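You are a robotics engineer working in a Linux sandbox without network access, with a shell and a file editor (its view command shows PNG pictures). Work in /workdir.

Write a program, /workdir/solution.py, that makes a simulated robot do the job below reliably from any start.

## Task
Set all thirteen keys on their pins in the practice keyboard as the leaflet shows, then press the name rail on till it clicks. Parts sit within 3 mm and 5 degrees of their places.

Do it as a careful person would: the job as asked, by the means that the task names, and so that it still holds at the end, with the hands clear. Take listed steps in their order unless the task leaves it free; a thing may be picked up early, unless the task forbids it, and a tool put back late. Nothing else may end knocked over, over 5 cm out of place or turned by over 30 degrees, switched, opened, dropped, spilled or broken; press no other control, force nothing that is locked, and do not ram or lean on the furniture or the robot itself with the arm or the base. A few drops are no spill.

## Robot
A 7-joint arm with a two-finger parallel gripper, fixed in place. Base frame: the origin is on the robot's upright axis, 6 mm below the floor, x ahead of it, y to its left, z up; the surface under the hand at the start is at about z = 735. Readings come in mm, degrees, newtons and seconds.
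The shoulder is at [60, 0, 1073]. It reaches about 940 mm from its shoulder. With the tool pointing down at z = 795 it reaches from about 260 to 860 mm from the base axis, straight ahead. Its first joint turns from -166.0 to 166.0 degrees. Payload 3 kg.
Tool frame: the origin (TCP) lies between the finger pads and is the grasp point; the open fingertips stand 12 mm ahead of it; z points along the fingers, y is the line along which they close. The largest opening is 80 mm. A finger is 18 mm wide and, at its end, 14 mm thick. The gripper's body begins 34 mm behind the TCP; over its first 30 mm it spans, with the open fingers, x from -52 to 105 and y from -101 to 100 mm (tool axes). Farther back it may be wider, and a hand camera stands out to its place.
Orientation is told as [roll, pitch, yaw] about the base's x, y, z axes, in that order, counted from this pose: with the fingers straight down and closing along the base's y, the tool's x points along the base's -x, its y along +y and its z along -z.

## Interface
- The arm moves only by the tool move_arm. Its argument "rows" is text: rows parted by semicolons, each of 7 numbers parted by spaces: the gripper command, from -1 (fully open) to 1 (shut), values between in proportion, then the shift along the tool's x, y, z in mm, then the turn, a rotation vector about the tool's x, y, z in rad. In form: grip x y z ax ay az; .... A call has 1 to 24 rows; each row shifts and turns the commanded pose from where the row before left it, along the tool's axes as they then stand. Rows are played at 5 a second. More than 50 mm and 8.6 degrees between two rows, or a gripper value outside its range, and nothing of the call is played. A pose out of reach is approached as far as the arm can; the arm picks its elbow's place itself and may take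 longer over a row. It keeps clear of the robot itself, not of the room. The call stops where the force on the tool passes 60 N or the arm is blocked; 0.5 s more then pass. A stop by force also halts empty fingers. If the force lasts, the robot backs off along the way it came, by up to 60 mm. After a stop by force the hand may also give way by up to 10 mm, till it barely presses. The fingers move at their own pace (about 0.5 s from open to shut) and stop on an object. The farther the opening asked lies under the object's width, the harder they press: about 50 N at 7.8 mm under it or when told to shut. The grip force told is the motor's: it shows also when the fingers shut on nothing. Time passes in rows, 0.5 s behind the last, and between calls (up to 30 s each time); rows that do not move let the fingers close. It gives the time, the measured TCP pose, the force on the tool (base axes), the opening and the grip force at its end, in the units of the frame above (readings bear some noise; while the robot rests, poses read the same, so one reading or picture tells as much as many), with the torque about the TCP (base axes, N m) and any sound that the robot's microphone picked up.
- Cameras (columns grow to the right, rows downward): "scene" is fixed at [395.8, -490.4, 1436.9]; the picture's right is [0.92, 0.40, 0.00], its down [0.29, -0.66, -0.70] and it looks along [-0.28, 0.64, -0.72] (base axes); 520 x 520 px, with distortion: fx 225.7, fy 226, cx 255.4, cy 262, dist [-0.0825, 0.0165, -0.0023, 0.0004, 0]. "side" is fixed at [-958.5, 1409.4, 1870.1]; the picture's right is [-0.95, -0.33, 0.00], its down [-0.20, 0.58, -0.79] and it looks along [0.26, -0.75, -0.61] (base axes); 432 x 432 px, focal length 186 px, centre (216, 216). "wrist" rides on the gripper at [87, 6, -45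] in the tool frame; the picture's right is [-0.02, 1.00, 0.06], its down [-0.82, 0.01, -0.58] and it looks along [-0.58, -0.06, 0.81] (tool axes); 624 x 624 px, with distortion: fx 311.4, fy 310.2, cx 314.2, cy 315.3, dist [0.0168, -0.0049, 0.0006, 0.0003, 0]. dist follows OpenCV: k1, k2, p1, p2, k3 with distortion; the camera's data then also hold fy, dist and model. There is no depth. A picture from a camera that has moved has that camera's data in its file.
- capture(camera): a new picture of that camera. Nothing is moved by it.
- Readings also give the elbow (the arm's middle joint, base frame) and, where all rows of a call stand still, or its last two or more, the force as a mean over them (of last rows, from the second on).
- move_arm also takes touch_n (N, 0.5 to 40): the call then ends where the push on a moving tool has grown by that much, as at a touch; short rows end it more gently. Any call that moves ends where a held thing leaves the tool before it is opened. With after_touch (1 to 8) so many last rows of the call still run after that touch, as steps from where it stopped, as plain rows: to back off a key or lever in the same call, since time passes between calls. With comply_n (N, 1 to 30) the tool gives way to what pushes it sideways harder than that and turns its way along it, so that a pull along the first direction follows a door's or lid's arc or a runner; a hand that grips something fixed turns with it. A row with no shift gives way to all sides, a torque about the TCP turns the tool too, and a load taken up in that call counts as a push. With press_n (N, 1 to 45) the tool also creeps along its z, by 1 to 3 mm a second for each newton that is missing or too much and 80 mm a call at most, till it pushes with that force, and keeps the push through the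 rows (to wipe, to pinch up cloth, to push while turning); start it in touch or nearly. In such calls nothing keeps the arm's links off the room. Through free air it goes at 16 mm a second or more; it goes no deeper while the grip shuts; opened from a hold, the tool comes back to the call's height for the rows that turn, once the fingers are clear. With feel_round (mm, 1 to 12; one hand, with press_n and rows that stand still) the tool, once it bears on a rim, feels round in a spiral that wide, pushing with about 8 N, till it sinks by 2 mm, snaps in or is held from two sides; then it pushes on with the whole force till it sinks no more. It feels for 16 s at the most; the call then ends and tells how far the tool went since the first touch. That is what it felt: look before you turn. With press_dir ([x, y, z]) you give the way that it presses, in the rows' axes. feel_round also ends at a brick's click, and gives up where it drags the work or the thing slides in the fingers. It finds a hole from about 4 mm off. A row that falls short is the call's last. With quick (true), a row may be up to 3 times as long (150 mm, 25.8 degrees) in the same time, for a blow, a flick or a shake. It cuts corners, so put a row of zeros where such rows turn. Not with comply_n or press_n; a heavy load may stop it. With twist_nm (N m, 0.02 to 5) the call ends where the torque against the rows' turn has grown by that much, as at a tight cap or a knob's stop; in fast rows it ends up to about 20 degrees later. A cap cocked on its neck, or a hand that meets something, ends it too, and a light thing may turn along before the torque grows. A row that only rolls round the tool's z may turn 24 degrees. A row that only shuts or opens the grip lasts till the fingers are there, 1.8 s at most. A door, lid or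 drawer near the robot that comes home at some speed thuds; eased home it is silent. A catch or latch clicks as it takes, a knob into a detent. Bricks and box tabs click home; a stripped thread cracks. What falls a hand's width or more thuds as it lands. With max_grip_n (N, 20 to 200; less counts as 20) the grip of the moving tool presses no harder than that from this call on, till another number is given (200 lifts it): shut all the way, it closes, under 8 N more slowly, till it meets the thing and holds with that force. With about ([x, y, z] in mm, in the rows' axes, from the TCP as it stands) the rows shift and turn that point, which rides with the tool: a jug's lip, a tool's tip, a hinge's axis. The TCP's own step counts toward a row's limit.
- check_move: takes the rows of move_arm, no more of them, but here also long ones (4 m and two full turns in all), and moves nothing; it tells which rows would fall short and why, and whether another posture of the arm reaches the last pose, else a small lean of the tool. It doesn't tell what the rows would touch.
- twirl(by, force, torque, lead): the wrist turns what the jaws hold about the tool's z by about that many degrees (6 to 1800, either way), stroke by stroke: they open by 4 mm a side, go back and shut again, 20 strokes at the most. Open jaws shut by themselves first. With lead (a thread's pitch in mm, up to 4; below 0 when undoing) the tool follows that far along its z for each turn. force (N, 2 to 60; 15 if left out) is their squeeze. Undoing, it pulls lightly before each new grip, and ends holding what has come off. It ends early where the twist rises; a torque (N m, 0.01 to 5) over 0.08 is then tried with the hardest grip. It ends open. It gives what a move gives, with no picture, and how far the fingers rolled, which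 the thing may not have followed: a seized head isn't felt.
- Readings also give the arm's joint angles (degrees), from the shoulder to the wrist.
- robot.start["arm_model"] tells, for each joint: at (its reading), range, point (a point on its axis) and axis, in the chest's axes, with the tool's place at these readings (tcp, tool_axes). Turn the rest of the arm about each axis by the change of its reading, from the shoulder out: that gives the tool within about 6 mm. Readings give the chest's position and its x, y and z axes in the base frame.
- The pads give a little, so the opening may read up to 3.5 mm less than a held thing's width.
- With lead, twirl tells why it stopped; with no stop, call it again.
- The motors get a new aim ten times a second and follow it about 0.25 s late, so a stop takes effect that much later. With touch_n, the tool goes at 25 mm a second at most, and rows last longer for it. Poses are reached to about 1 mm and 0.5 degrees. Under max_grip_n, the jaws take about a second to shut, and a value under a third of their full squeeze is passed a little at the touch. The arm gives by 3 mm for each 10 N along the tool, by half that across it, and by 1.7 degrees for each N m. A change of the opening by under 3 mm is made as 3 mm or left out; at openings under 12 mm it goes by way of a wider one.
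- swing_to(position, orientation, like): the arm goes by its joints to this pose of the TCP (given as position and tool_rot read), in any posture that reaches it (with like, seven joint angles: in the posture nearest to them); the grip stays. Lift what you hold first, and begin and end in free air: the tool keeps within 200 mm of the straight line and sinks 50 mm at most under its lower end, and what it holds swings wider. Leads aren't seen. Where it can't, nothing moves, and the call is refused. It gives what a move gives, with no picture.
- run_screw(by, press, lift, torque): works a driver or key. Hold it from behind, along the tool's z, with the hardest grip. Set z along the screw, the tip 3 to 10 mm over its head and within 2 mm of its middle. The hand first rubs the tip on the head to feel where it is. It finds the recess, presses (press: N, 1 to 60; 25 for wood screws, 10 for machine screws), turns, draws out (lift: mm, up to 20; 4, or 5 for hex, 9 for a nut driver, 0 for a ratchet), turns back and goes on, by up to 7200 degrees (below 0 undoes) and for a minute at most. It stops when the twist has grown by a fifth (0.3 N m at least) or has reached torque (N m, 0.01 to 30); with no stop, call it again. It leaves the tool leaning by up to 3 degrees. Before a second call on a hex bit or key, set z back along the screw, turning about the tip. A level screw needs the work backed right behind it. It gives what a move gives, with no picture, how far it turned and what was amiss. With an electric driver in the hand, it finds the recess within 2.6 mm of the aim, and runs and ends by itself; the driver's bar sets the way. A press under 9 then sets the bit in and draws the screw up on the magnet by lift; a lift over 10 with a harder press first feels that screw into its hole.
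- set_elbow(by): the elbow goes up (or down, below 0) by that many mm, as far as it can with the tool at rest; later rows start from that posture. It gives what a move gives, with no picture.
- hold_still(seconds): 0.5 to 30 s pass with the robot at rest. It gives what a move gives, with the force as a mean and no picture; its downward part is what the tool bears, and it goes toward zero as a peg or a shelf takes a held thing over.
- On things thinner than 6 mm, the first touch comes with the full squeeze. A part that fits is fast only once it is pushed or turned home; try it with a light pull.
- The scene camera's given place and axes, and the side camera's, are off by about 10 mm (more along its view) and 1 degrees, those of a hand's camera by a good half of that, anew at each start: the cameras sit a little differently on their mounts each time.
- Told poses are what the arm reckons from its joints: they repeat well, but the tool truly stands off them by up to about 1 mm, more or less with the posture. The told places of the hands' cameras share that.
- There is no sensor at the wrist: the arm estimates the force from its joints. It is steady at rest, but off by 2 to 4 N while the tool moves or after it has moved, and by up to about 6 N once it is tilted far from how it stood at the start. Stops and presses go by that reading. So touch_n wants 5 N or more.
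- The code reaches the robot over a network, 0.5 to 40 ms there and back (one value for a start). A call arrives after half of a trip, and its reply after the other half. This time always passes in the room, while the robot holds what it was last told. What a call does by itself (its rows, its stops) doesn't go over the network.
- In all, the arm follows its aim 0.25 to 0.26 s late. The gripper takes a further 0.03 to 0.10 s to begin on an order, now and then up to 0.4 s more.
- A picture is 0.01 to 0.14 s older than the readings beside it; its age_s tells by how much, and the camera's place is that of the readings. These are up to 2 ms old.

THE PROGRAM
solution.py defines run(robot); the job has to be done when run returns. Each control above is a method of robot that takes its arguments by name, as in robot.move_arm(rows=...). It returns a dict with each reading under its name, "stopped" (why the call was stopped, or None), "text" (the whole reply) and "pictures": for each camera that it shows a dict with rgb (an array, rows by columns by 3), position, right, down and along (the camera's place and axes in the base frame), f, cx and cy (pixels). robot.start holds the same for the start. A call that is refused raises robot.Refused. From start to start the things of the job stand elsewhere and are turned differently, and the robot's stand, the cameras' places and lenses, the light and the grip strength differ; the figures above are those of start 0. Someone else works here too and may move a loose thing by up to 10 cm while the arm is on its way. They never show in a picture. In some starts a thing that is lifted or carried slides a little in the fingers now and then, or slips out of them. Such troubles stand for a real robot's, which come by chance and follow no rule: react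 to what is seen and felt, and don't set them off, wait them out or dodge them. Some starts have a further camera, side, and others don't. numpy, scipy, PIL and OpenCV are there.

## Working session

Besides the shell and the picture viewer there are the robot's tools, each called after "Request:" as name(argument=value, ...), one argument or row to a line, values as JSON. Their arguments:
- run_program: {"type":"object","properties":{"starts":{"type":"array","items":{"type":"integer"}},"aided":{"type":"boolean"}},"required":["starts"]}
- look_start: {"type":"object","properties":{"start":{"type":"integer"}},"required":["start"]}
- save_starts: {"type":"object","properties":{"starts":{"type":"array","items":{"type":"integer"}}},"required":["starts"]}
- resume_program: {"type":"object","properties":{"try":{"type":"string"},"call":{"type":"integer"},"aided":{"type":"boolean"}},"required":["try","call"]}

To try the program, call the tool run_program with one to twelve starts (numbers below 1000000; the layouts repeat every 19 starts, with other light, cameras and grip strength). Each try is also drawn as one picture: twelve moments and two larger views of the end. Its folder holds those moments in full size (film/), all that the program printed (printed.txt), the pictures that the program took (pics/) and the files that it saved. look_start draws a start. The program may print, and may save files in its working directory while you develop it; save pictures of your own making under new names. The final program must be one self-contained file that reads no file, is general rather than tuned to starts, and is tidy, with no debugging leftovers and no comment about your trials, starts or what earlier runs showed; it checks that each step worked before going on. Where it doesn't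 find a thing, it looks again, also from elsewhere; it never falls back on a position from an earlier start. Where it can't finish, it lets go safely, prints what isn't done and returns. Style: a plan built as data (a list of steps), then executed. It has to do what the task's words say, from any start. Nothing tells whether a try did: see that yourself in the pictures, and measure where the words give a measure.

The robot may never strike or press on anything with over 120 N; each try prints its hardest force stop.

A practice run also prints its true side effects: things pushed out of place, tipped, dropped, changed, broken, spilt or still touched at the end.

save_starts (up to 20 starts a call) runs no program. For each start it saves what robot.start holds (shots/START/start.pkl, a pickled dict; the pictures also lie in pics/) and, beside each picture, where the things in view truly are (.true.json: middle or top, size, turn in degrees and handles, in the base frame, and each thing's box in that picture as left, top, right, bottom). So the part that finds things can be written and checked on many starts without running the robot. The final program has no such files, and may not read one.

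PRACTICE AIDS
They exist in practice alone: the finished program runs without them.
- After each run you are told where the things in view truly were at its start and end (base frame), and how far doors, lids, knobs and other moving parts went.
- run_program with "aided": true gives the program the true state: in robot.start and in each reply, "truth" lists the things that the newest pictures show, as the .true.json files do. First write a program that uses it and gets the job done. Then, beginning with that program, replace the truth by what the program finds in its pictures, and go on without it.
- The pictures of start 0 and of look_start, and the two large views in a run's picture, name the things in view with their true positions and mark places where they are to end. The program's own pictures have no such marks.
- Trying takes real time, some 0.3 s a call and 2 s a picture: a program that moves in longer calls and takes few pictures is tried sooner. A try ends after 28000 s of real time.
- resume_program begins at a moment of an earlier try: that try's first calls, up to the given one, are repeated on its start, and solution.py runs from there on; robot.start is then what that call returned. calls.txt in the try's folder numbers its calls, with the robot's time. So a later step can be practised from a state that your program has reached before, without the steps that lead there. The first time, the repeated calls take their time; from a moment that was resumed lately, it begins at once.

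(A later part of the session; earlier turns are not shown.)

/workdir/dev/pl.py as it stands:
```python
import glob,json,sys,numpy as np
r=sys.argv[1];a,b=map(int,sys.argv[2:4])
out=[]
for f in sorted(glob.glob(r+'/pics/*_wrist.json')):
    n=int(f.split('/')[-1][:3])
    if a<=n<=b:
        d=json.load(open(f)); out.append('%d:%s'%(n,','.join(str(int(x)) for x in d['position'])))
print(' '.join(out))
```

Request:
run_program(
  starts=[204,118,902314,208,209,210,211,212,213,214,215,216],
)

```text
start 204: the program ran to its end; ended at 1083 s after 606 calls; force stops 0; side effects: none; picture: runs/031_start204/film.png
truly, at the start (base frame, mm): key frame middle [669.0, 22.0, 776.0], turned -98.0 degrees; red dot key middle [625.0, -221.0, 753.0], turned -98.0 degrees; orange dot key middle [703.0, 324.0, 753.0], turned -98.0 degrees; yellow dot key middle [671.0, 191.0, 753.0], turned 77.0 degrees; green dot key middle [636.0, -123.0, 753.0], turned -97.0 degrees; teal dot key middle [579.0, -436.0, 745.0], turned -90.0 degrees; blue dot key middle [618.0, -269.0, 753.0], turned -98.0 degrees; purple dot key middle [471.0, -206.0, 753.0], turned 8.0 degrees; wide red dot key middle [697.0, 278.0, 753.0], turned -98.0 degrees; sharp key middle [695.0, 222.0, 759.0], turned 80.0 degrees; sharp key middle [648.0, -173.0, 759.0], turned -93.0 degrees; sharp key middle [711.0, 368.0, 759.0], turned -98.0 degrees; sharp key middle [613.0, -311.0, 759.0], turned -98.0 degrees; sharp key middle [493.0, 68.0, 759.0], turned -11.0 degrees; name rail middle [557.0, 340.0, 756.0], turned 80.0 degrees; keyboard project board middle [628.0, 33.0, 738.0], turned -98.0 degrees
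truly, at the end (base frame, mm): key frame middle [670.0, 22.0, 776.0], turned -98.0 degrees; red dot key middle [686.0, 99.0, 782.0], turned -98.0 degrees; orange dot key middle [682.0, 77.0, 782.0], turned -98.0 degrees; yellow dot key middle [678.0, 55.0, 782.0], turned -98.0 degrees; green dot key middle [676.0, 32.0, 782.0], turned -98.0 degrees; teal dot key middle [673.0, 10.0, 782.0], turned -98.0 degrees; blue dot key middle [670.0, -12.0, 782.0], turned -98.0 degrees; purple dot key middle [667.0, -35.0, 782.0], turned -98.0 degrees; wide red dot key middle [664.0, -57.0, 782.0], turned -98.0 degrees; sharp key middle [709.0, 87.0, 788.0], turned -98.0 degrees; sharp key middle [695.0, -5.0, 788.0], turned -98.0 degrees; sharp key middle [699.0, 21.0, 788.0], turned -98.0 degrees; sharp key middle [705.0, 60.0, 788.0], turned -98.0 degrees; sharp key middle [693.0, -30.0, 788.0], turned -98.0 degrees; name rail middle [712.0, 16.0, 810.0], turned -98.0 degrees; keyboard project board middle [628.0, 33.0, 738.0], turned -98.0 degrees
F: F has turned in the fingers

start 118: the program ran to its end; ended at 1169 s after 714 calls; force stops 0; side effects: none; picture: runs/031_start118/film.png
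truly, at the start (base frame, mm): key frame middle [515.0, 127.0, 768.0], turned -92.0 degrees; red dot key middle [504.0, -128.0, 745.0], turned -92.0 degrees; orange dot key middle [524.0, 429.0, 745.0], turned -92.0 degrees; yellow dot key middle [486.0, -34.0, 745.0], turned 88.0 degrees; green dot key middle [525.0, 284.0, 745.0], turned -84.0 degrees; teal dot key middle [528.0, -348.0, 734.0], turned -173.0 degrees; blue dot key middle [502.0, -177.0, 745.0], turned -92.0 degrees; purple dot key middle [527.0, 519.0, 745.0], turned -92.0 degrees; wide red dot key middle [522.0, 382.0, 745.0], turned -92.0 degrees; sharp key middle [516.0, 337.0, 751.0], turned 81.0 degrees; sharp key middle [516.0, -70.0, 751.0], turned 82.0 degrees; sharp key middle [526.0, 474.0, 751.0], turned -92.0 degrees; sharp key middle [502.0, -220.0, 751.0], turned -92.0 degrees; sharp key middle [360.0, 304.0, 751.0], turned -175.0 degrees; name rail middle [314.0, -120.0, 745.0], turned 84.0 degrees
truly, at the end (base frame, mm): key frame middle [516.0, 127.0, 768.0], turned -92.0 degrees; red dot key middle [523.0, 208.0, 774.0], turned -92.0 degrees; orange dot key middle [522.0, 185.0, 774.0], turned -92.0 degrees; yellow dot key middle [521.0, 161.0, 774.0], turned -92.0 degrees; green dot key middle [521.0, 139.0, 774.0], turned -92.0 degrees; teal dot key middle [520.0, 115.0, 774.0], turned -92.0 degrees; blue dot key middle [519.0, 92.0, 774.0], turned -92.0 degrees; purple dot key middle [518.0, 69.0, 774.0], turned -92.0 degrees; wide red dot key middle [517.0, 46.0, 774.0], turned -92.0 degrees; sharp key middle [548.0, 197.0, 780.0], turned -92.0 degrees; sharp key middle [546.0, 129.0, 780.0], turned -92.0 degrees; sharp key middle [547.0, 170.0, 780.0], turned -92.0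 degrees; sharp key middle [545.0, 103.0, 780.0], turned -92.0 degrees; sharp key middle [542.0, 77.0, 780.0], turned -92.0 degrees; name rail middle [559.0, 125.0, 803.0], turned -92.0 degrees; keyboard project board middle [480.0, 128.0, 730.0], turned -92.0 degrees

start 902314: the program ran to its end; ended at 1121 s after 706 calls; force stops 0; side effects: none; picture: runs/031_start902314/film.png
truly, at the start (base frame, mm): key frame middle [515.0, 127.0, 768.0], turned -92.0 degrees; red dot key middle [504.0, -128.0, 745.0], turned -92.0 degrees; orange dot key middle [524.0, 429.0, 745.0], turned -92.0 degrees; yellow dot key middle [486.0, -34.0, 745.0], turned 88.0 degrees; green dot key middle [524.0, 284.0, 745.0], turned -84.0 degrees; teal dot key middle [528.0, -346.0, 734.0], turned -172.0 degrees; blue dot key middle [503.0, -177.0, 745.0], turned -92.0 degrees; purple dot key middle [527.0, 519.0, 745.0], turned -92.0 degrees; wide red dot key middle [522.0, 382.0, 745.0], turned -92.0 degrees; sharp key middle [516.0, 337.0, 751.0], turned 81.0 degrees; sharp key middle [516.0, -70.0, 751.0], turned 82.0 degrees; sharp key middle [526.0, 474.0, 751.0], turned -92.0 degrees; sharp key middle [502.0, -220.0, 751.0], turned -92.0 degrees; sharp key middle [360.0, 304.0, 751.0], turned -175.0 degrees; name rail middle [314.0, -120.0, 745.0], turned 84.0 degrees; keyboard project board middle [479.0, 128.0, 730.0], turned -92.0 degrees
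truly, at the end (base frame, mm): key frame middle [516.0, 127.0, 768.0], turned -92.0 degrees; red dot key middle [523.0, 208.0, 774.0], turned -92.0 degrees; orange dot key middle [523.0, 185.0, 774.0], turned -92.0 degrees; yellow dot key middle [521.0, 161.0, 774.0], turned -92.0 degrees; green dot key middle [521.0, 138.0, 774.0], turned -92.0 degrees; teal dot key middle [520.0, 115.0, 774.0], turned -92.0 degrees; blue dot key middle [519.0, 92.0, 774.0], turned -92.0 degrees; purple dot key middle [518.0, 69.0, 774.0], turned -92.0 degrees; wide red dot key middle [518.0, 47.0, 774.0], turned -92.0 degrees; sharp key middle [546.0, 129.0, 780.0], turned -92.0 degrees; sharp key middle [545.0, 103.0, 780.0], turned -92.0 degrees; sharp key middle [547.0, 170.0, 780.0], turned -92.0 degrees; sharp key middle [548.0, 198.0, 780.0], turned -92.0 degrees; sharp key middle [545.0, 77.0, 780.0], turned -92.0 degrees; name rail middle [559.0, 126.0, 803.0], turned -92.0 degrees; keyboard project board middle [480.0, 128.0, 730.0], turned -92.0 degrees

start 208: the program ran to its end; ended at 1043 s after 643 calls; force stops 0; side effects: none; picture: runs/031_start208/film.png
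truly, at the start (base frame, mm): key frame middle [345.0, 424.0, 778.0], turned -48.0 degrees; red dot key middle [511.0, 239.0, 754.0], turned -49.0 degrees; orange dot key middle [545.0, 200.0, 754.0], turned 131.0 degrees; yellow dot key middle [62.0, 774.0, 754.0], turned 133.0 degrees; green dot key middle [601.0, 86.0, 754.0], turned -54.0 degrees; teal dot key middle [210.0, 562.0, 754.0], turned -54.0 degrees; blue dot key middle [113.0, 676.0, 754.0], turned 132.0 degrees; purple dot key middle [451.0, 309.0, 754.0], turned 132.0 degrees; wide red dot key middle [161.0, 646.0, 754.0], turned -49.0 degrees; sharp key middle [198.0, 606.0, 760.0], turned -53.0 degrees; sharp key middle [468.0, 279.0, 760.0], turned 134.0 degrees; sharp key middle [98.0, 720.0, 760.0], turned -49.0 degrees; sharp key middle [576.0, 166.0, 760.0], turned -49.0 degrees; sharp key middle [189.0, 327.0, 760.0], turned 34.0 degrees; name rail middle [354.0, 152.0, 754.0], turned 140.0 degrees; keyboard project board middle [311.0, 421.0, 739.0], turned -49.0 degrees
truly, at the end (base frame, mm): key frame middle [345.0, 425.0, 778.0], turned -48.0 degrees; red dot key middle [296.0, 487.0, 784.0], turned -48.0 degrees; orange dot key middle [311.0, 470.0, 784.0], turned -49.0 degrees; yellow dot key middle [326.0, 453.0, 784.0], turned -48.0 degrees; green dot key middle [340.0, 436.0, 784.0], turned -48.0 degrees; teal dot key middle [356.0, 419.0, 784.0], turned -48.0 degrees; blue dot key middle [371.0, 402.0, 784.0], turned -48.0 degrees; purple dot key middle [386.0, 385.0, 784.0], turned -48.0 degrees; wide red dot key middle [402.0, 368.0, 784.0], turned -48.0 degrees; sharp key middle [338.0, 476.0, 789.0], turned -49.0 degrees; sharp key middle [320.0, 497.0, 789.0],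 turned -48.0 degrees; sharp key middle [382.0, 426.0, 789.0], turned -48.0 degrees; sharp key middle [365.0, 446.0, 789.0], turned -48.0 degrees; sharp key middle [400.0, 408.0, 789.0], turned -48.0 degrees; name rail middle [377.0, 453.0, 812.0], turned -48.0 degrees; keyboard project board middle [311.0, 421.0, 739.0], turned -49.0 degrees
high C: high C is no longer where it was
rail: the arm stopped: stopped in row 3: the held thing left the tool; the commanded pose is now the measured one

start 209: the program ran to its end; ended at 1082 s after 648 calls; force stops 0; side effects: none; picture: runs/031_start209/film.png
truly, at the start (base frame, mm): key frame middle [342.0, 458.0, 777.0], turned -59.0 degrees; red dot key middle [495.0, 251.0, 754.0], turned -55.0 degrees; orange dot key middle [180.0, 703.0, 754.0], turned -55.0 degrees; yellow dot key middle [423.0, 311.0, 754.0], turned 121.0 degrees; teal dot key middle [573.0, 140.0, 754.0], turned -55.0 degrees; blue dot key middle [523.0, 211.0, 754.0], turned -55.0 degrees; purple dot key middle [130.0, 776.0, 754.0], turned -55.0 degrees; wide red dot key middle [207.0, 665.0, 754.0], turned -55.0 degrees; sharp key middle [233.0, 628.0, 760.0], turned 125.0 degrees; sharp key middle [478.0, 302.0, 760.0], turned 125.0 degrees; sharp key middle [155.0, 740.0, 760.0], turned -55.0 degrees; sharp key middle [548.0, 177.0, 760.0], turned -55.0 degrees; sharp key middle [212.0, 336.0, 760.0], turned 48.0 degrees; name rail middle [336.0, 138.0, 754.0], turned 121.0 degrees
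truly, at the end (base frame, mm): key frame middle [342.0, 458.0, 777.0], turned -59.0 degrees; red dot key middle [306.0, 526.0, 783.0], turned -59.0 degrees; orange dot key middle [318.0, 508.0, 783.0], turned -59.0 degrees; yellow dot key middle [329.0, 489.0, 783.0], turned -59.0 degrees; green dot key middle [339.0, 469.0, 783.0], turned -59.0 degrees; teal dot key middle [352.0, 451.0, 783.0], turned -59.0 degrees; blue dot key middle [363.0, 432.0, 783.0], turned -59.0 degrees; purple dot key middle [375.0, 413.0, 783.0], turned -59.0 degrees; wide red dot key middle [387.0, 394.0, 783.0], turned -59.0 degrees; sharp key middle [345.0, 509.0, 788.0], turned -58.0 degrees; sharp key middle [392.0, 433.0, 788.0], turned -59.0 degrees; sharp key middle [331.0, 532.0, 788.0], turned -59.0 degrees; sharp key middle [365.0, 476.0, 788.0], turned -59.0 degrees; sharp key middle [378.0, 454.0, 788.0], turned -59.0 degrees; name rail middle [378.0, 480.0, 810.0], turned 121.0 degrees; keyboard project board middle [322.0, 438.0, 740.0], turned -55.0 degrees
E: E is no longer where it was

start 210: the program ran to its end; ended at 829 s after 500 calls; force stops 0; side effects: none; picture: runs/031_start210/film.png
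truly, at the start (base frame, mm): key frame middle [308.0, 473.0, 766.0], turned -51.0 degrees; red dot key middle [464.0, 291.0, 743.0], turned -49.0 degrees; orange dot key middle [95.0, 719.0, 743.0], turned -49.0 degrees; yellow dot key middle [179.0, 594.0, 743.0], turned -34.0 degrees; green dot key middle [396.0, 369.0, 743.0], turned 121.0 degrees; teal dot key middle [554.0, 186.0, 743.0], turned -49.0 degrees; blue dot key middle [496.0, 253.0, 743.0], turned -49.0 degrees; purple dot key middle [36.0, 787.0, 743.0], turned -49.0 degrees; wide red dot key middle [127.0, 682.0, 743.0], turned -49.0 degrees; sharp key middle [157.0, 648.0, 749.0], turned -47.0 degrees; sharp key middle [412.0, 310.0, 749.0], turned 137.0 degrees; sharp key middle [66.0, 754.0, 749.0], turned -49.0 degrees; sharp key middle [526.0, 221.0, 749.0], turned -49.0 degrees; sharp key middle [53.0, 482.0, 749.0], turned -139.0 degrees; name rail middle [343.0, 175.0, 746.0], turned 120.0 degrees; keyboard project board middle [270.0, 465.0, 728.0], turned -49.0 degrees
truly, at the end (base frame, mm): key frame middle [309.0, 473.0, 766.0], turned -51.0 degrees; red dot key middle [263.0, 535.0, 771.0], turned -51.0 degrees; orange dot key middle [277.0, 518.0, 771.0], turned -51.0 degrees; yellow dot key middle [291.0, 501.0, 771.0], turned -51.0 degrees; green dot key middle [305.0, 484.0, 771.0], turned -51.0 degrees; teal dot key middle [319.0, 468.0, 771.0], turned -51.0 degrees; blue dot key middle [333.0, 450.0, 771.0], turned -51.0 degrees; purple dot key middle [347.0, 434.0, 771.0], turned -51.0 degrees; wide red dot key middle [360.0, 417.0, 771.0], turned -51.0 degrees; sharp key middle [288.0, 543.0, 777.0], turned -51.0 degrees; sharp key middle [329.0, 494.0, 777.0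], turned -51.0 degrees; sharp key middle [304.0, 523.0, 777.0], turned -51.0 degrees; sharp key middle [345.0, 474.0, 777.0], turned -51.0 degrees; sharp key middle [361.0, 455.0, 777.0], turned -51.0 degrees; name rail middle [340.0, 499.0, 798.0], turned -51.0 degrees; keyboard project board middle [270.0, 465.0, 728.0], turned -49.0 degrees
A: the arm stopped: stopped in row 3: the held thing left the tool; the commanded pose is now the measured one

start 211: the program ran to its end; ended at 1053 s after 661 calls; force stops 0; side effects: none; picture: runs/031_start211/film.png
truly, at the start (base frame, mm): key frame middle [473.0, 276.0, 777.0], turned -72.0 degrees; red dot key middle [539.0, 11.0, 754.0], turned -79.0 degrees; orange dot key middle [451.0, 425.0, 754.0], turned -70.0 degrees; yellow dot key middle [427.0, 586.0, 754.0], turned 100.0 degrees; green dot key middle [261.0, 459.0, 754.0], turned -167.0 degrees; teal dot key middle [566.0, -130.0, 754.0], turned -79.0 degrees; blue dot key middle [634.0, -21.0, 754.0], turned 97.0 degrees; purple dot key middle [519.0, 125.0, 754.0], turned 103.0 degrees; wide red dot key middle [437.0, 537.0, 754.0], turned -79.0 degrees; sharp key middle [447.0, 490.0, 760.0], turned -79.0 degrees; sharp key middle [530.0, 58.0, 760.0], turned 101.0 degrees; sharp key middle [419.0, 633.0, 760.0], turned -79.0 degrees; sharp key middle [558.0, -84.0, 760.0], turned -79.0 degrees; sharp key middle [298.0, 255.0, 760.0], turned 23.0 degrees; name rail middle [376.0, -67.0, 754.0], turned 96.0 degrees; keyboard project board middle [453.0, 267.0, 739.0], turned -79.0 degrees
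truly, at the end (base frame, mm): key frame middle [473.0, 276.0, 777.0], turned -72.0 degrees; red dot key middle [452.0, 354.0, 783.0], turned -72.0 degrees; orange dot key middle [458.0, 331.0, 783.0], turned -72.0 degrees; yellow dot key middle [466.0, 310.0, 783.0], turned -71.0 degrees; green dot key middle [474.0, 289.0, 783.0], turned -71.0 degrees; teal dot key middle [481.0, 267.0, 783.0], turned -72.0 degrees; blue dot key middle [488.0, 245.0, 783.0], turned -71.0 degrees; purple dot key middle [495.0, 223.0, 783.0], turned -72.0 degrees; wide red dot key middle [503.0, 202.0, 783.0], turned -72.0 degrees; sharp key middle [500.0, 289.0, 789.0], turned -71.0 degrees; sharp key middle [516.0, 239.0, 789.0], turned -72.0 degrees; sharp key middle [486.0, 326.0, 789.0], turned -72.0 degrees; sharp key middle [479.0, 352.0, 789.0], turned -72.0 degrees; sharp key middle [508.0, 264.0, 789.0], turned -72.0 degrees; name rail middle [514.0, 290.0, 811.0], turned -72.0 degrees; keyboard project board middle [453.0, 268.0, 739.0], turned -79.0 degrees
F sharp: the arm stopped: stopped in row 3: the held thing left the tool; the commanded pose is now the measured one
rail: the arm stopped: stopped in row 1: the held thing left the tool; the commanded pose is now the measured one

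start 212: the program ran to its end; ended at 1021 s after 643 calls; force stops 0; side effects: none; picture: runs/031_start212/film.png
truly, at the start (base frame, mm): key frame middle [371.0, 478.0, 769.0], turned -56.0 degrees; red dot key middle [522.0, 278.0, 747.0], turned -59.0 degrees; orange dot key middle [232.0, 765.0, 747.0], turned -59.0 degrees; yellow dot key middle [319.0, 619.0, 747.0], turned 120.0 degrees; green dot key middle [533.0, 390.0, 747.0], turned 106.0 degrees; teal dot key middle [593.0, 158.0, 747.0], turned -59.0 degrees; blue dot key middle [547.0, 235.0, 747.0], turned -59.0 degrees; purple dot key middle [186.0, 843.0, 747.0], turned -59.0 degrees; wide red dot key middle [257.0, 724.0, 747.0], turned -59.0 degrees; sharp key middle [287.0, 662.0, 753.0], turned -62.0 degrees; sharp key middle [504.0, 321.0, 753.0], turned 124.0 degrees; sharp key middle [210.0, 805.0, 753.0], turned -59.0 degrees; sharp key middle [570.0, 198.0, 753.0], turned -59.0 degrees; sharp key middle [268.0, 302.0, 753.0], turned -152.0 degrees; name rail middle [410.0, 103.0, 747.0], turned -52.0 degrees
truly, at the end (base frame, mm): key frame middle [372.0, 478.0, 769.0], turned -56.0 degrees; red dot key middle [333.0, 544.0, 775.0], turned -56.0 degrees; orange dot key middle [345.0, 527.0, 775.0], turned -56.0 degrees; yellow dot key middle [357.0, 508.0, 775.0], turned -56.0 degrees; green dot key middle [368.0, 489.0, 775.0], turned -56.0 degrees; teal dot key middle [381.0, 472.0, 775.0], turned -56.0 degrees; blue dot key middle [393.0, 453.0, 775.0], turned -56.0 degrees; purple dot key middle [406.0, 436.0, 775.0], turned -56.0 degrees; wide red dot key middle [417.0, 417.0, 775.0], turned -56.0 degrees; sharp key middle [372.0, 528.0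, 780.0], turned -56.0 degrees; sharp key middle [406.0, 476.0, 780.0], turned -56.0 degrees; sharp key middle [357.0, 550.0, 780.0], turned -56.0 degrees; sharp key middle [393.0, 497.0, 780.0], turned -56.0 degrees; sharp key middle [421.0, 455.0, 780.0], turned -56.0 degrees; name rail middle [406.0, 501.0, 802.0], turned 124.0 degrees; keyboard project board middle [359.0, 483.0, 732.0], turned -59.0 degrees
A: the hand met something beside A
B: the arm stopped: stopped in row 3: the held thing left the tool; the commanded pose is now the measured one

start 213: the program ran to its end; ended at 1263 s after 753 calls; force stops 0; side effects: none; picture: runs/031_start213/film.png
truly, at the start (base frame, mm): key frame middle [515.0, 127.0, 768.0], turned -92.0 degrees; red dot key middle [504.0, -128.0, 745.0], turned -92.0 degrees; orange dot key middle [524.0, 429.0, 745.0], turned -92.0 degrees; yellow dot key middle [486.0, -34.0, 745.0], turned 88.0 degrees; green dot key middle [525.0, 284.0, 745.0], turned -84.0 degrees; teal dot key middle [528.0, -345.0, 734.0], turned -173.0 degrees; blue dot key middle [502.0, -177.0, 745.0], turned -92.0 degrees; purple dot key middle [527.0, 519.0, 745.0], turned -92.0 degrees; wide red dot key middle [522.0, 382.0, 745.0], turned -92.0 degrees; sharp key middle [516.0, 337.0, 751.0], turned 81.0 degrees; sharp key middle [516.0, -70.0, 751.0], turned 82.0 degrees; sharp key middle [526.0, 474.0, 751.0], turned -92.0 degrees; sharp key middle [502.0, -220.0, 751.0], turned -92.0 degrees; sharp key middle [360.0, 304.0, 751.0], turned -175.0 degrees; name rail middle [314.0, -120.0, 745.0], turned 84.0 degrees; keyboard project board middle [480.0, 128.0, 730.0], turned -92.0 degrees
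truly, at the end (base frame, mm): key frame middle [515.0, 127.0, 768.0], turned -92.0 degrees; red dot key middle [523.0, 207.0, 774.0], turned -92.0 degrees; orange dot key middle [522.0, 184.0, 774.0], turned -92.0 degrees; yellow dot key middle [522.0, 161.0, 774.0], turned -92.0 degrees; green dot key middle [520.0, 138.0, 774.0], turned -92.0 degrees; teal dot key middle [520.0, 115.0, 774.0], turned -92.0 degrees; blue dot key middle [519.0, 93.0, 774.0], turned -92.0 degrees; purple dot key middle [517.0, 69.0, 774.0], turned -92.0 degrees; wide red dot key middle [517.0, 46.0, 774.0], turned -92.0 degrees; sharp key middle [545.0, 129.0, 780.0], turned -92.0 degrees; sharp key middle [547.0, 169.0, 780.0], turned -92.0 degrees; sharp key middle [544.0, 103.0, 780.0], turned -92.0 degrees; sharp key middle [547.0, 198.0, 780.0], turned -92.0 degrees; sharp key middle [542.0, 77.0, 780.0], turned -92.0 degrees; name rail middle [559.0, 125.0, 803.0], turned -92.0 degrees; keyboard project board middle [480.0, 128.0, 730.0], turned -92.0 degrees
B: B is no longer where it was
A sharp: the arm stopped: stopped in row 7: the held thing left the tool; the commanded pose is now the measured one

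start 214: the program ran to its end; ended at 1004 s after 596 calls; force stops 0; side effects: none; picture: runs/031_start214/film.png
truly, at the start (base frame, mm): key frame middle [274.0, 562.0, 780.0], turned -43.0 degrees; red dot key middle [459.0, 387.0, 756.0], turned -43.0 degrees; orange dot key middle [50.0, 764.0, 756.0], turned -43.0 degrees; yellow dot key middle [138.0, 664.0, 756.0], turned -38.0 degrees; green dot key middle [395.0, 463.0, 756.0], turned 139.0 degrees; teal dot key middle [559.0, 294.0, 756.0], turned -43.0 degrees; blue dot key middle [495.0, 353.0, 756.0], turned -43.0 degrees; purple dot key middle [-15.0, 825.0, 756.0], turned -43.0 degrees; wide red dot key middle [85.0, 732.0, 756.0], turned -43.0 degrees; sharp key middle [119.0, 702.0, 762.0], turned 137.0 degrees; sharp key middle [426.0, 418.0, 762.0], turned 144.0 degrees; sharp key middle [18.0, 795.0, 762.0], turned -43.0 degrees; sharp key middle [527.0, 325.0, 762.0], turned -43.0 degrees; sharp key middle [156.0, 436.0, 762.0], turned 48.0 degrees; name rail middle [343.0, 238.0, 756.0], turned 148.0 degrees; keyboard project board middle [249.0, 535.0, 741.0], turned -43.0 degrees
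truly, at the end (base frame, mm): key frame middle [275.0, 562.0, 780.0], turned -43.0 degrees; red dot key middle [217.0, 621.0, 786.0], turned -43.0 degrees; orange dot key middle [235.0, 606.0, 786.0], turned -43.0 degrees; yellow dot key middle [252.0, 590.0, 786.0], turned -42.0 degrees; green dot key middle [269.0, 573.0, 786.0], turned -43.0 degrees; teal dot key middle [286.0, 558.0, 786.0], turned -43.0 degrees; blue dot key middle [303.0, 542.0, 786.0], turned -43.0 degrees; purple dot key middle [320.0, 526.0, 786.0], turned -42.0 degrees; wide red dot key middle [338.0, 510.0, 786.0], turned -43.0 degrees; sharp key middle [292.0, 586.0, 792.0], turned -43.0 degrees; sharp key middle [332.0, 551.0, 792.0], turned -43.0 degrees; sharp key middle [262.0, 615.0, 792.0], turned -43.0 degrees; sharp key middle [312.0, 569.0, 792.0], turned -43.0 degrees; sharp key middle [242.0, 634.0, 792.0], turned -43.0 degrees; name rail middle [304.0, 594.0, 815.0], turned -43.0 degrees; keyboard project board middle [249.0, 535.0, 741.0], turned -43.0 degrees
high C: the arm stopped: stopped in row 3: the held thing left the tool; the commanded pose is now the measured one

start 215: the program ran to its end; ended at 874 s after 495 calls; force stops 0; side effects: none; picture: runs/031_start215/film.png
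truly, at the start (base frame, mm): key frame middle [379.0, 468.0, 765.0], turned -57.0 degrees; red dot key middle [532.0, 251.0, 742.0], turned -56.0 degrees; orange dot key middle [220.0, 711.0, 742.0], turned -56.0 degrees; yellow dot key middle [285.0, 587.0, 742.0], turned -59.0 degrees; green dot key middle [472.0, 331.0, 742.0], turned -63.0 degrees; teal dot key middle [608.0, 137.0, 742.0], turned -56.0 degrees; blue dot key middle [559.0, 210.0, 742.0], turned -56.0 degrees; purple dot key middle [170.0, 785.0, 742.0], turned -56.0 degrees; wide red dot key middle [246.0, 672.0, 742.0], turned -56.0 degrees; sharp key middle [273.0, 635.0, 748.0], turned 124.0 degrees; sharp key middle [507.0, 289.0, 748.0], turned 124.0 degrees; sharp key middle [195.0, 749.0, 748.0], turned -56.0 degrees; sharp key middle [584.0, 175.0, 748.0], turned -56.0 degrees; sharp key middle [246.0, 332.0, 748.0], turned 43.0 degrees; name rail middle [396.0, 150.0, 745.0], turned -39.0 degrees; keyboard project board middle [361.0, 442.0, 727.0], turned -56.0 degrees
truly, at the end (base frame, mm): key frame middle [379.0, 469.0, 765.0], turned -57.0 degrees; red dot key middle [339.0, 539.0, 771.0], turned -57.0 degrees; orange dot key middle [352.0, 519.0, 771.0], turned -57.0 degrees; yellow dot key middle [364.0, 500.0, 771.0], turned -57.0 degrees; green dot key middle [377.0, 481.0, 771.0], turned -57.0 degrees; teal dot key middle [389.0, 461.0, 771.0], turned -57.0 degrees; blue dot key middle [402.0, 442.0, 771.0], turned -57.0 degrees; purple dot key middle [414.0, 423.0, 771.0], turned -57.0 degrees; wide red dot key middle [426.0, 403.0, 771.0], turned -57.0 degrees; sharp key middle [365.0, 545.0, 777.0], turned -57.0 degrees; sharp key middle [417.0, 465.0, 777.0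], turned -57.0 degrees; sharp key middle [380.0, 521.0, 777.0], turned -58.0 degrees; sharp key middle [430.0, 443.0, 777.0], turned -57.0 degrees; sharp key middle [402.0, 487.0, 777.0], turned -57.0 degrees; name rail middle [416.0, 492.0, 800.0], turned 123.0 degrees; keyboard project board middle [361.0, 442.0, 727.0], turned -56.0 degrees

start 216: the program ran to its end; ended at 746 s after 464 calls; force stops 0; side effects: none; picture: runs/031_start216/film.png
truly, at the start (base frame, mm): key frame middle [362.0, 449.0, 770.0], turned -55.0 degrees; red dot key middle [520.0, 252.0, 747.0], turned -52.0 degrees; orange dot key middle [165.0, 714.0, 747.0], turned 128.0 degrees; yellow dot key middle [364.0, 150.0, 747.0], turned 34.0 degrees; green dot key middle [254.0, 577.0, 747.0], turned 130.0 degrees; teal dot key middle [607.0, 138.0, 747.0], turned -52.0 degrees; blue dot key middle [476.0, 326.0, 747.0], turned -55.0 degrees; purple dot key middle [107.0, 789.0, 747.0], turned -52.0 degrees; wide red dot key middle [194.0, 675.0, 747.0], turned -52.0 degrees; sharp key middle [220.0, 635.0, 752.0], turned 127.0 degrees; sharp key middle [492.0, 290.0, 752.0], turned -52.0 degrees; sharp key middle [136.0, 753.0, 752.0], turned -52.0 degrees; sharp key middle [580.0, 176.0, 752.0], turned -52.0 degrees; sharp key middle [195.0, 398.0, 752.0], turned 43.0 degrees; name rail middle [551.0, 211.0, 750.0], turned 38.0 degrees; keyboard project board middle [330.0, 443.0, 732.0], turned -52.0 degrees
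truly, at the end (base frame, mm): key frame middle [362.0, 449.0, 770.0], turned -55.0 degrees; red dot key middle [321.0, 516.0, 775.0], turned -55.0 degrees; orange dot key middle [333.0, 497.0, 775.0], turned -55.0 degrees; yellow dot key middle [346.0, 479.0, 775.0], turned -55.0 degrees; green dot key middle [359.0, 461.0, 775.0], turned -55.0 degrees; teal dot key middle [372.0, 442.0, 775.0], turned -55.0 degrees; blue dot key middle [385.0, 424.0, 775.0], turned -55.0 degrees; purple dot key middle [397.0, 406.0, 775.0], turned -55.0 degrees; wide red dot key middle [410.0, 387.0, 775.0], turned -55.0 degrees; sharp key middle [413.0, 426.0, 781.0], turned -55.0 degrees; sharp key middle [383.0, 467.0, 781.0], turned -56.0 degrees; sharp key middle [360.0, 500.0, 781.0], turned -55.0 degrees; sharp key middle [398.0, 447.0, 781.0], turned -55.0 degrees; sharp key middle [345.0, 522.0, 781.0], turned -55.0 degrees; name rail middle [396.0, 473.0, 803.0], turned 125.0 degrees; keyboard project board middle [330.0, 443.0, 732.0], turned -52.0 degrees
```

```bash
cd /workdir; cat dev/meas.py; head -2 dev/end024.txt; cat dev/ends.py
```

```text
exec(open('dev/lib.py').read())
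for line in open(sys.argv[1]):
    if not line.strip(): continue
    n,rest=line.split(':'); g=[list(map(float,x.split())) for x in rest.split(';')]
    fr=g[0]; P=np.array(g[1:])
    def res(x):
        L=apply(inverse(shift(*fr[:3])@turn(z=fr[3]+x[0])@shift(z=-35*x[1])),P)
        L[8:13]=L[8:13][np.argsort(L[8:13,0])]
        return L-np.array([seat_of(p,x[1])[:3,3] for p in NATURALS+SHARPS+['rail']])
    x=least_squares(lambda x:res(x).ravel(),[0,1],bounds=([-.5,.85],[.5,1.1])).x
    r=res(x);d=np.linalg.norm(r,axis=1)
    print(n,'scale %.3f'%x[1],'worst %.1f mm'%d.max(),(NATURALS+SHARPS+['rail'])[d.argmax()],r[d.argmax()].round(1),'rail',r[-1].round(1))
112: 362 465 768 -43; 307 522 774;324 506 774;341 491 774;357 476 774;374 461 774;390 445 774;407 430 774;424 415 774;380 488 779;331 534 779;398 471 779;351 515 779;417 453 779;391 496 802
113: 346 425 778 -48; 296 488 784;311 470 784;326 453 784;341 436 784;356 419 784;371 402 784;386 385 784;402 369 784;339 477 789;383 427 789;321 497 789;365 446 789;401 408 789;378 453 812
exec(open('dev/lib.py').read())
ims=[]
for r in sys.argv[1:]:
    f=sorted(glob.glob(r+'/pics/*_wrist.png'),key=lambda f:int(f.split('/')[-1].split('_')[0]))[-1]
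    im=cv2.resize(cv2.imread(f)[::-1,::-1][120:560,80:560],(320,293),interpolation=cv2.INTER_AREA)
    cv2.putText(im,r.split('_')[-1]+' '+f.split('/')[-1][:4],(5,15),0,.5,(0,0,255),1); ims.append(im)
tile(ims,4)
```

```bash
cd /workdir && cat > dev/end031.txt <<'E'
204: 670 22 776 -98; 686 99 782;682 77 782;678 55 782;676 32 782;673 10 782;670 -12 782;667 -35 782;664 -57 782;709 87 788;695 -5 788;699 21 788;705 60 788;693 -30 788;712 16 810
118: 516 127 768 -92; 523 208 774;522 185 774;521 161 774;521 139 774;520 115 774;519 92 774;518 69 774;517 46 774;548 197 780;546 129 780;547 170 780;545 103 780;542 77 780;559 125 803
902314: 516 127 768 -92; 523 208 774;523 185 774;521 161 774;521 138 774;520 115 774;519 92 774;518 69 774;518 47 774;546 129 780;545 103 780;547 170 780;548 198 780;545 77 780;559 126 803
208: 345 425 778 -48; 296 487 784;311 470 784;326 453 784;340 436 784;356 419 784;371 402 784;386 385 784;402 368 784;338 476 789;320 497 789;382 426 789;365 446 789;400 408 789;377 453 812
209: 342 458 777 -59; 306 526 783;318 508 783;329 489 783;339 469 783;352 451 783;363 432 783;375 413 783;387 394 783;345 509 788;392 433 788;331 532 788;365 476 788;378 454 788;378 480 810
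210: 309 473 766 -51; 263 535 771;277 518 771;291 501 771;305 484 771;319 468 771;333 450 771;347 434 771;360 417 771;288 543 777;329 494 777;304 523 777;345 474 777;361 455 777;340 499 798
211: 473 276 777 -72; 452 354 783;458 331 783;466 310 783;474 289 783;481 267 783;488 245 783;495 223 783;503 202 783;500 289 789;516 239 789;486 326 789;479 352 789;508 264 789;514 290 811
212: 372 478 769 -56; 333 544 775;345 527 775;357 508 775;368 489 775;381 472 775;393 453 775;406 436 775;417 417 775;372 528 780;406 476 780;357 550 780;393 497 780;421 455 780;406 501 802
213: 515 127 768 -92; 523 207 774;522 184 774;522 161 774;520 138 774;520 115 774;519 93 774;517 69 774;517 46 774;545 129 780;547 169 780;544 103 780;547 198 780;542 77 780;559 125 803
214: 275 562 780 -43; 217 621 786;235 606 786;252 590 786;269 573 786;286 558 786;303 542 786;320 526 786;338 510 786;292 586 792;332 551 792;262 615 792;312 569 792;242 634 792;304 594 815
215: 379 469 765 -57; 339 539 771;352 519 771;364 500 771;377 481 771;389 461 771;402 442 771;414 423 771;426 403 771;365 545 777;417 465 777;380 521 777;430 443 777;402 487 777;416 492 800
216: 362 449 770 -55; 321 516 775;333 497 775;346 479 775;359 461 775;372 442 775;385 424 775;397 406 775;410 387 775;413 426 781;383 467 781;360 500 781;398 447 781;345 522 781;396 473 803
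E
python3 dev/meas.py dev/end031.txt; python3 dev/ends.py runs/031_*
```

```text
204 scale 0.964 worst 1.5 mm C [0.8 1.3 0.2] rail [0.1 0.5 1.2]
118 scale 0.985 worst 1.8 mm A sharp [-0.7 -1.7  0.2] rail [0.4 0.2 1.5]
902314 scale 0.986 worst 1.5 mm rail [-0.4  0.1  1.5] rail [-0.4  0.1  1.5]
208 scale 0.969 worst 1.4 mm G sharp [ 1.  -0.7 -0.6] rail [0.2 0.4 1.1]
209 scale 0.948 worst 1.8 mm D [0.5 1.7 0.3] rail [-0.1  1.   0.8]
210 scale 0.931 worst 1.2 mm G [-0.7  0.8 -0.6] rail [-0.3 -0.1  0.3]
211 scale 0.974 worst 1.3 mm F [-0.6  1.2  0.2] rail [-0.3  0.9  0.9]
212 scale 0.930 worst 1.7 mm D [-1.1  1.2  0.4] rail [-0.1  0.6  1.4]
213 scale 0.984 worst 2.0 mm rail [0.2 1.2 1.5] rail [0.2 1.2 1.5]
214 scale 0.998 worst 1.5 mm D [-0.6  1.4  0. ] rail [-0.3 -0.2  1.1]
215 scale 0.982 worst 1.9 mm rail [0.6 0.8 1.6] rail [0.6 0.8 1.6]
216 scale 0.950 worst 1.3 mm C [-0.2  1.1 -0.7] rail [-0.1  0.3  0.7]
```

View /workdir/v1.png

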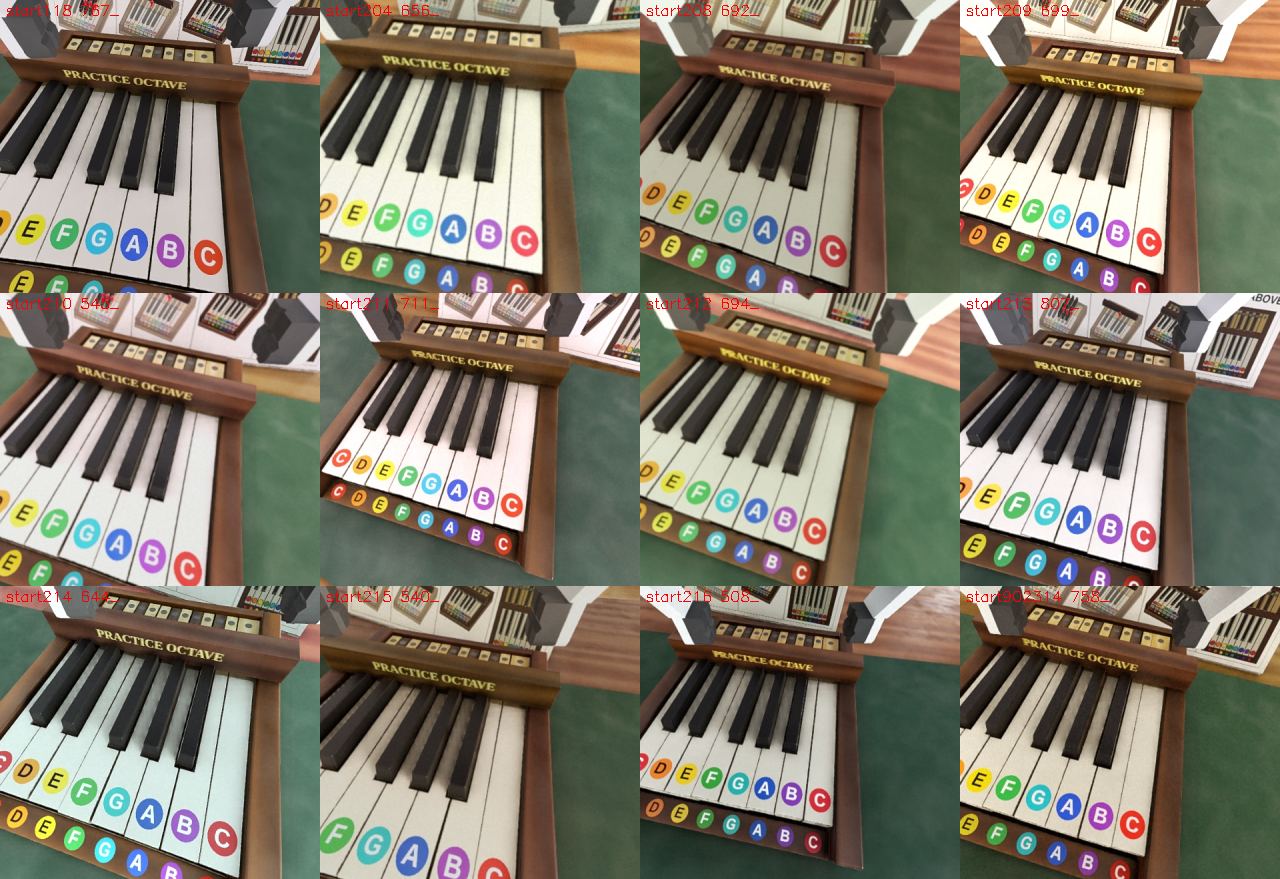

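```bash
cd /workdir && python3 dev/pl.py runs/031_start212 190 330
```

```text
191:286,392,937 194:443,357,905 197:442,357,832 208:443,547,913 211:444,548,869 213:443,549,846 223:236,467,939 226:298,375,938 230:476,89,905 233:476,89,833 239:267,395,913 242:268,395,869 244:267,396,846 250:249,448,938 253:311,356,938 256:434,158,904 259:435,156,832 268:492,369,1010 271:371,248,1010 274:502,214,1013 277:488,69,1010 280:649,133,1010 284:460,209,905 287:460,209,833 293:281,374,913 295:280,375,869 298:280,375,845 303:260,431,938 306:323,338,938 309:55,759,880 312:55,758,808 325:104,901,1012 328:-20,835,1011
```

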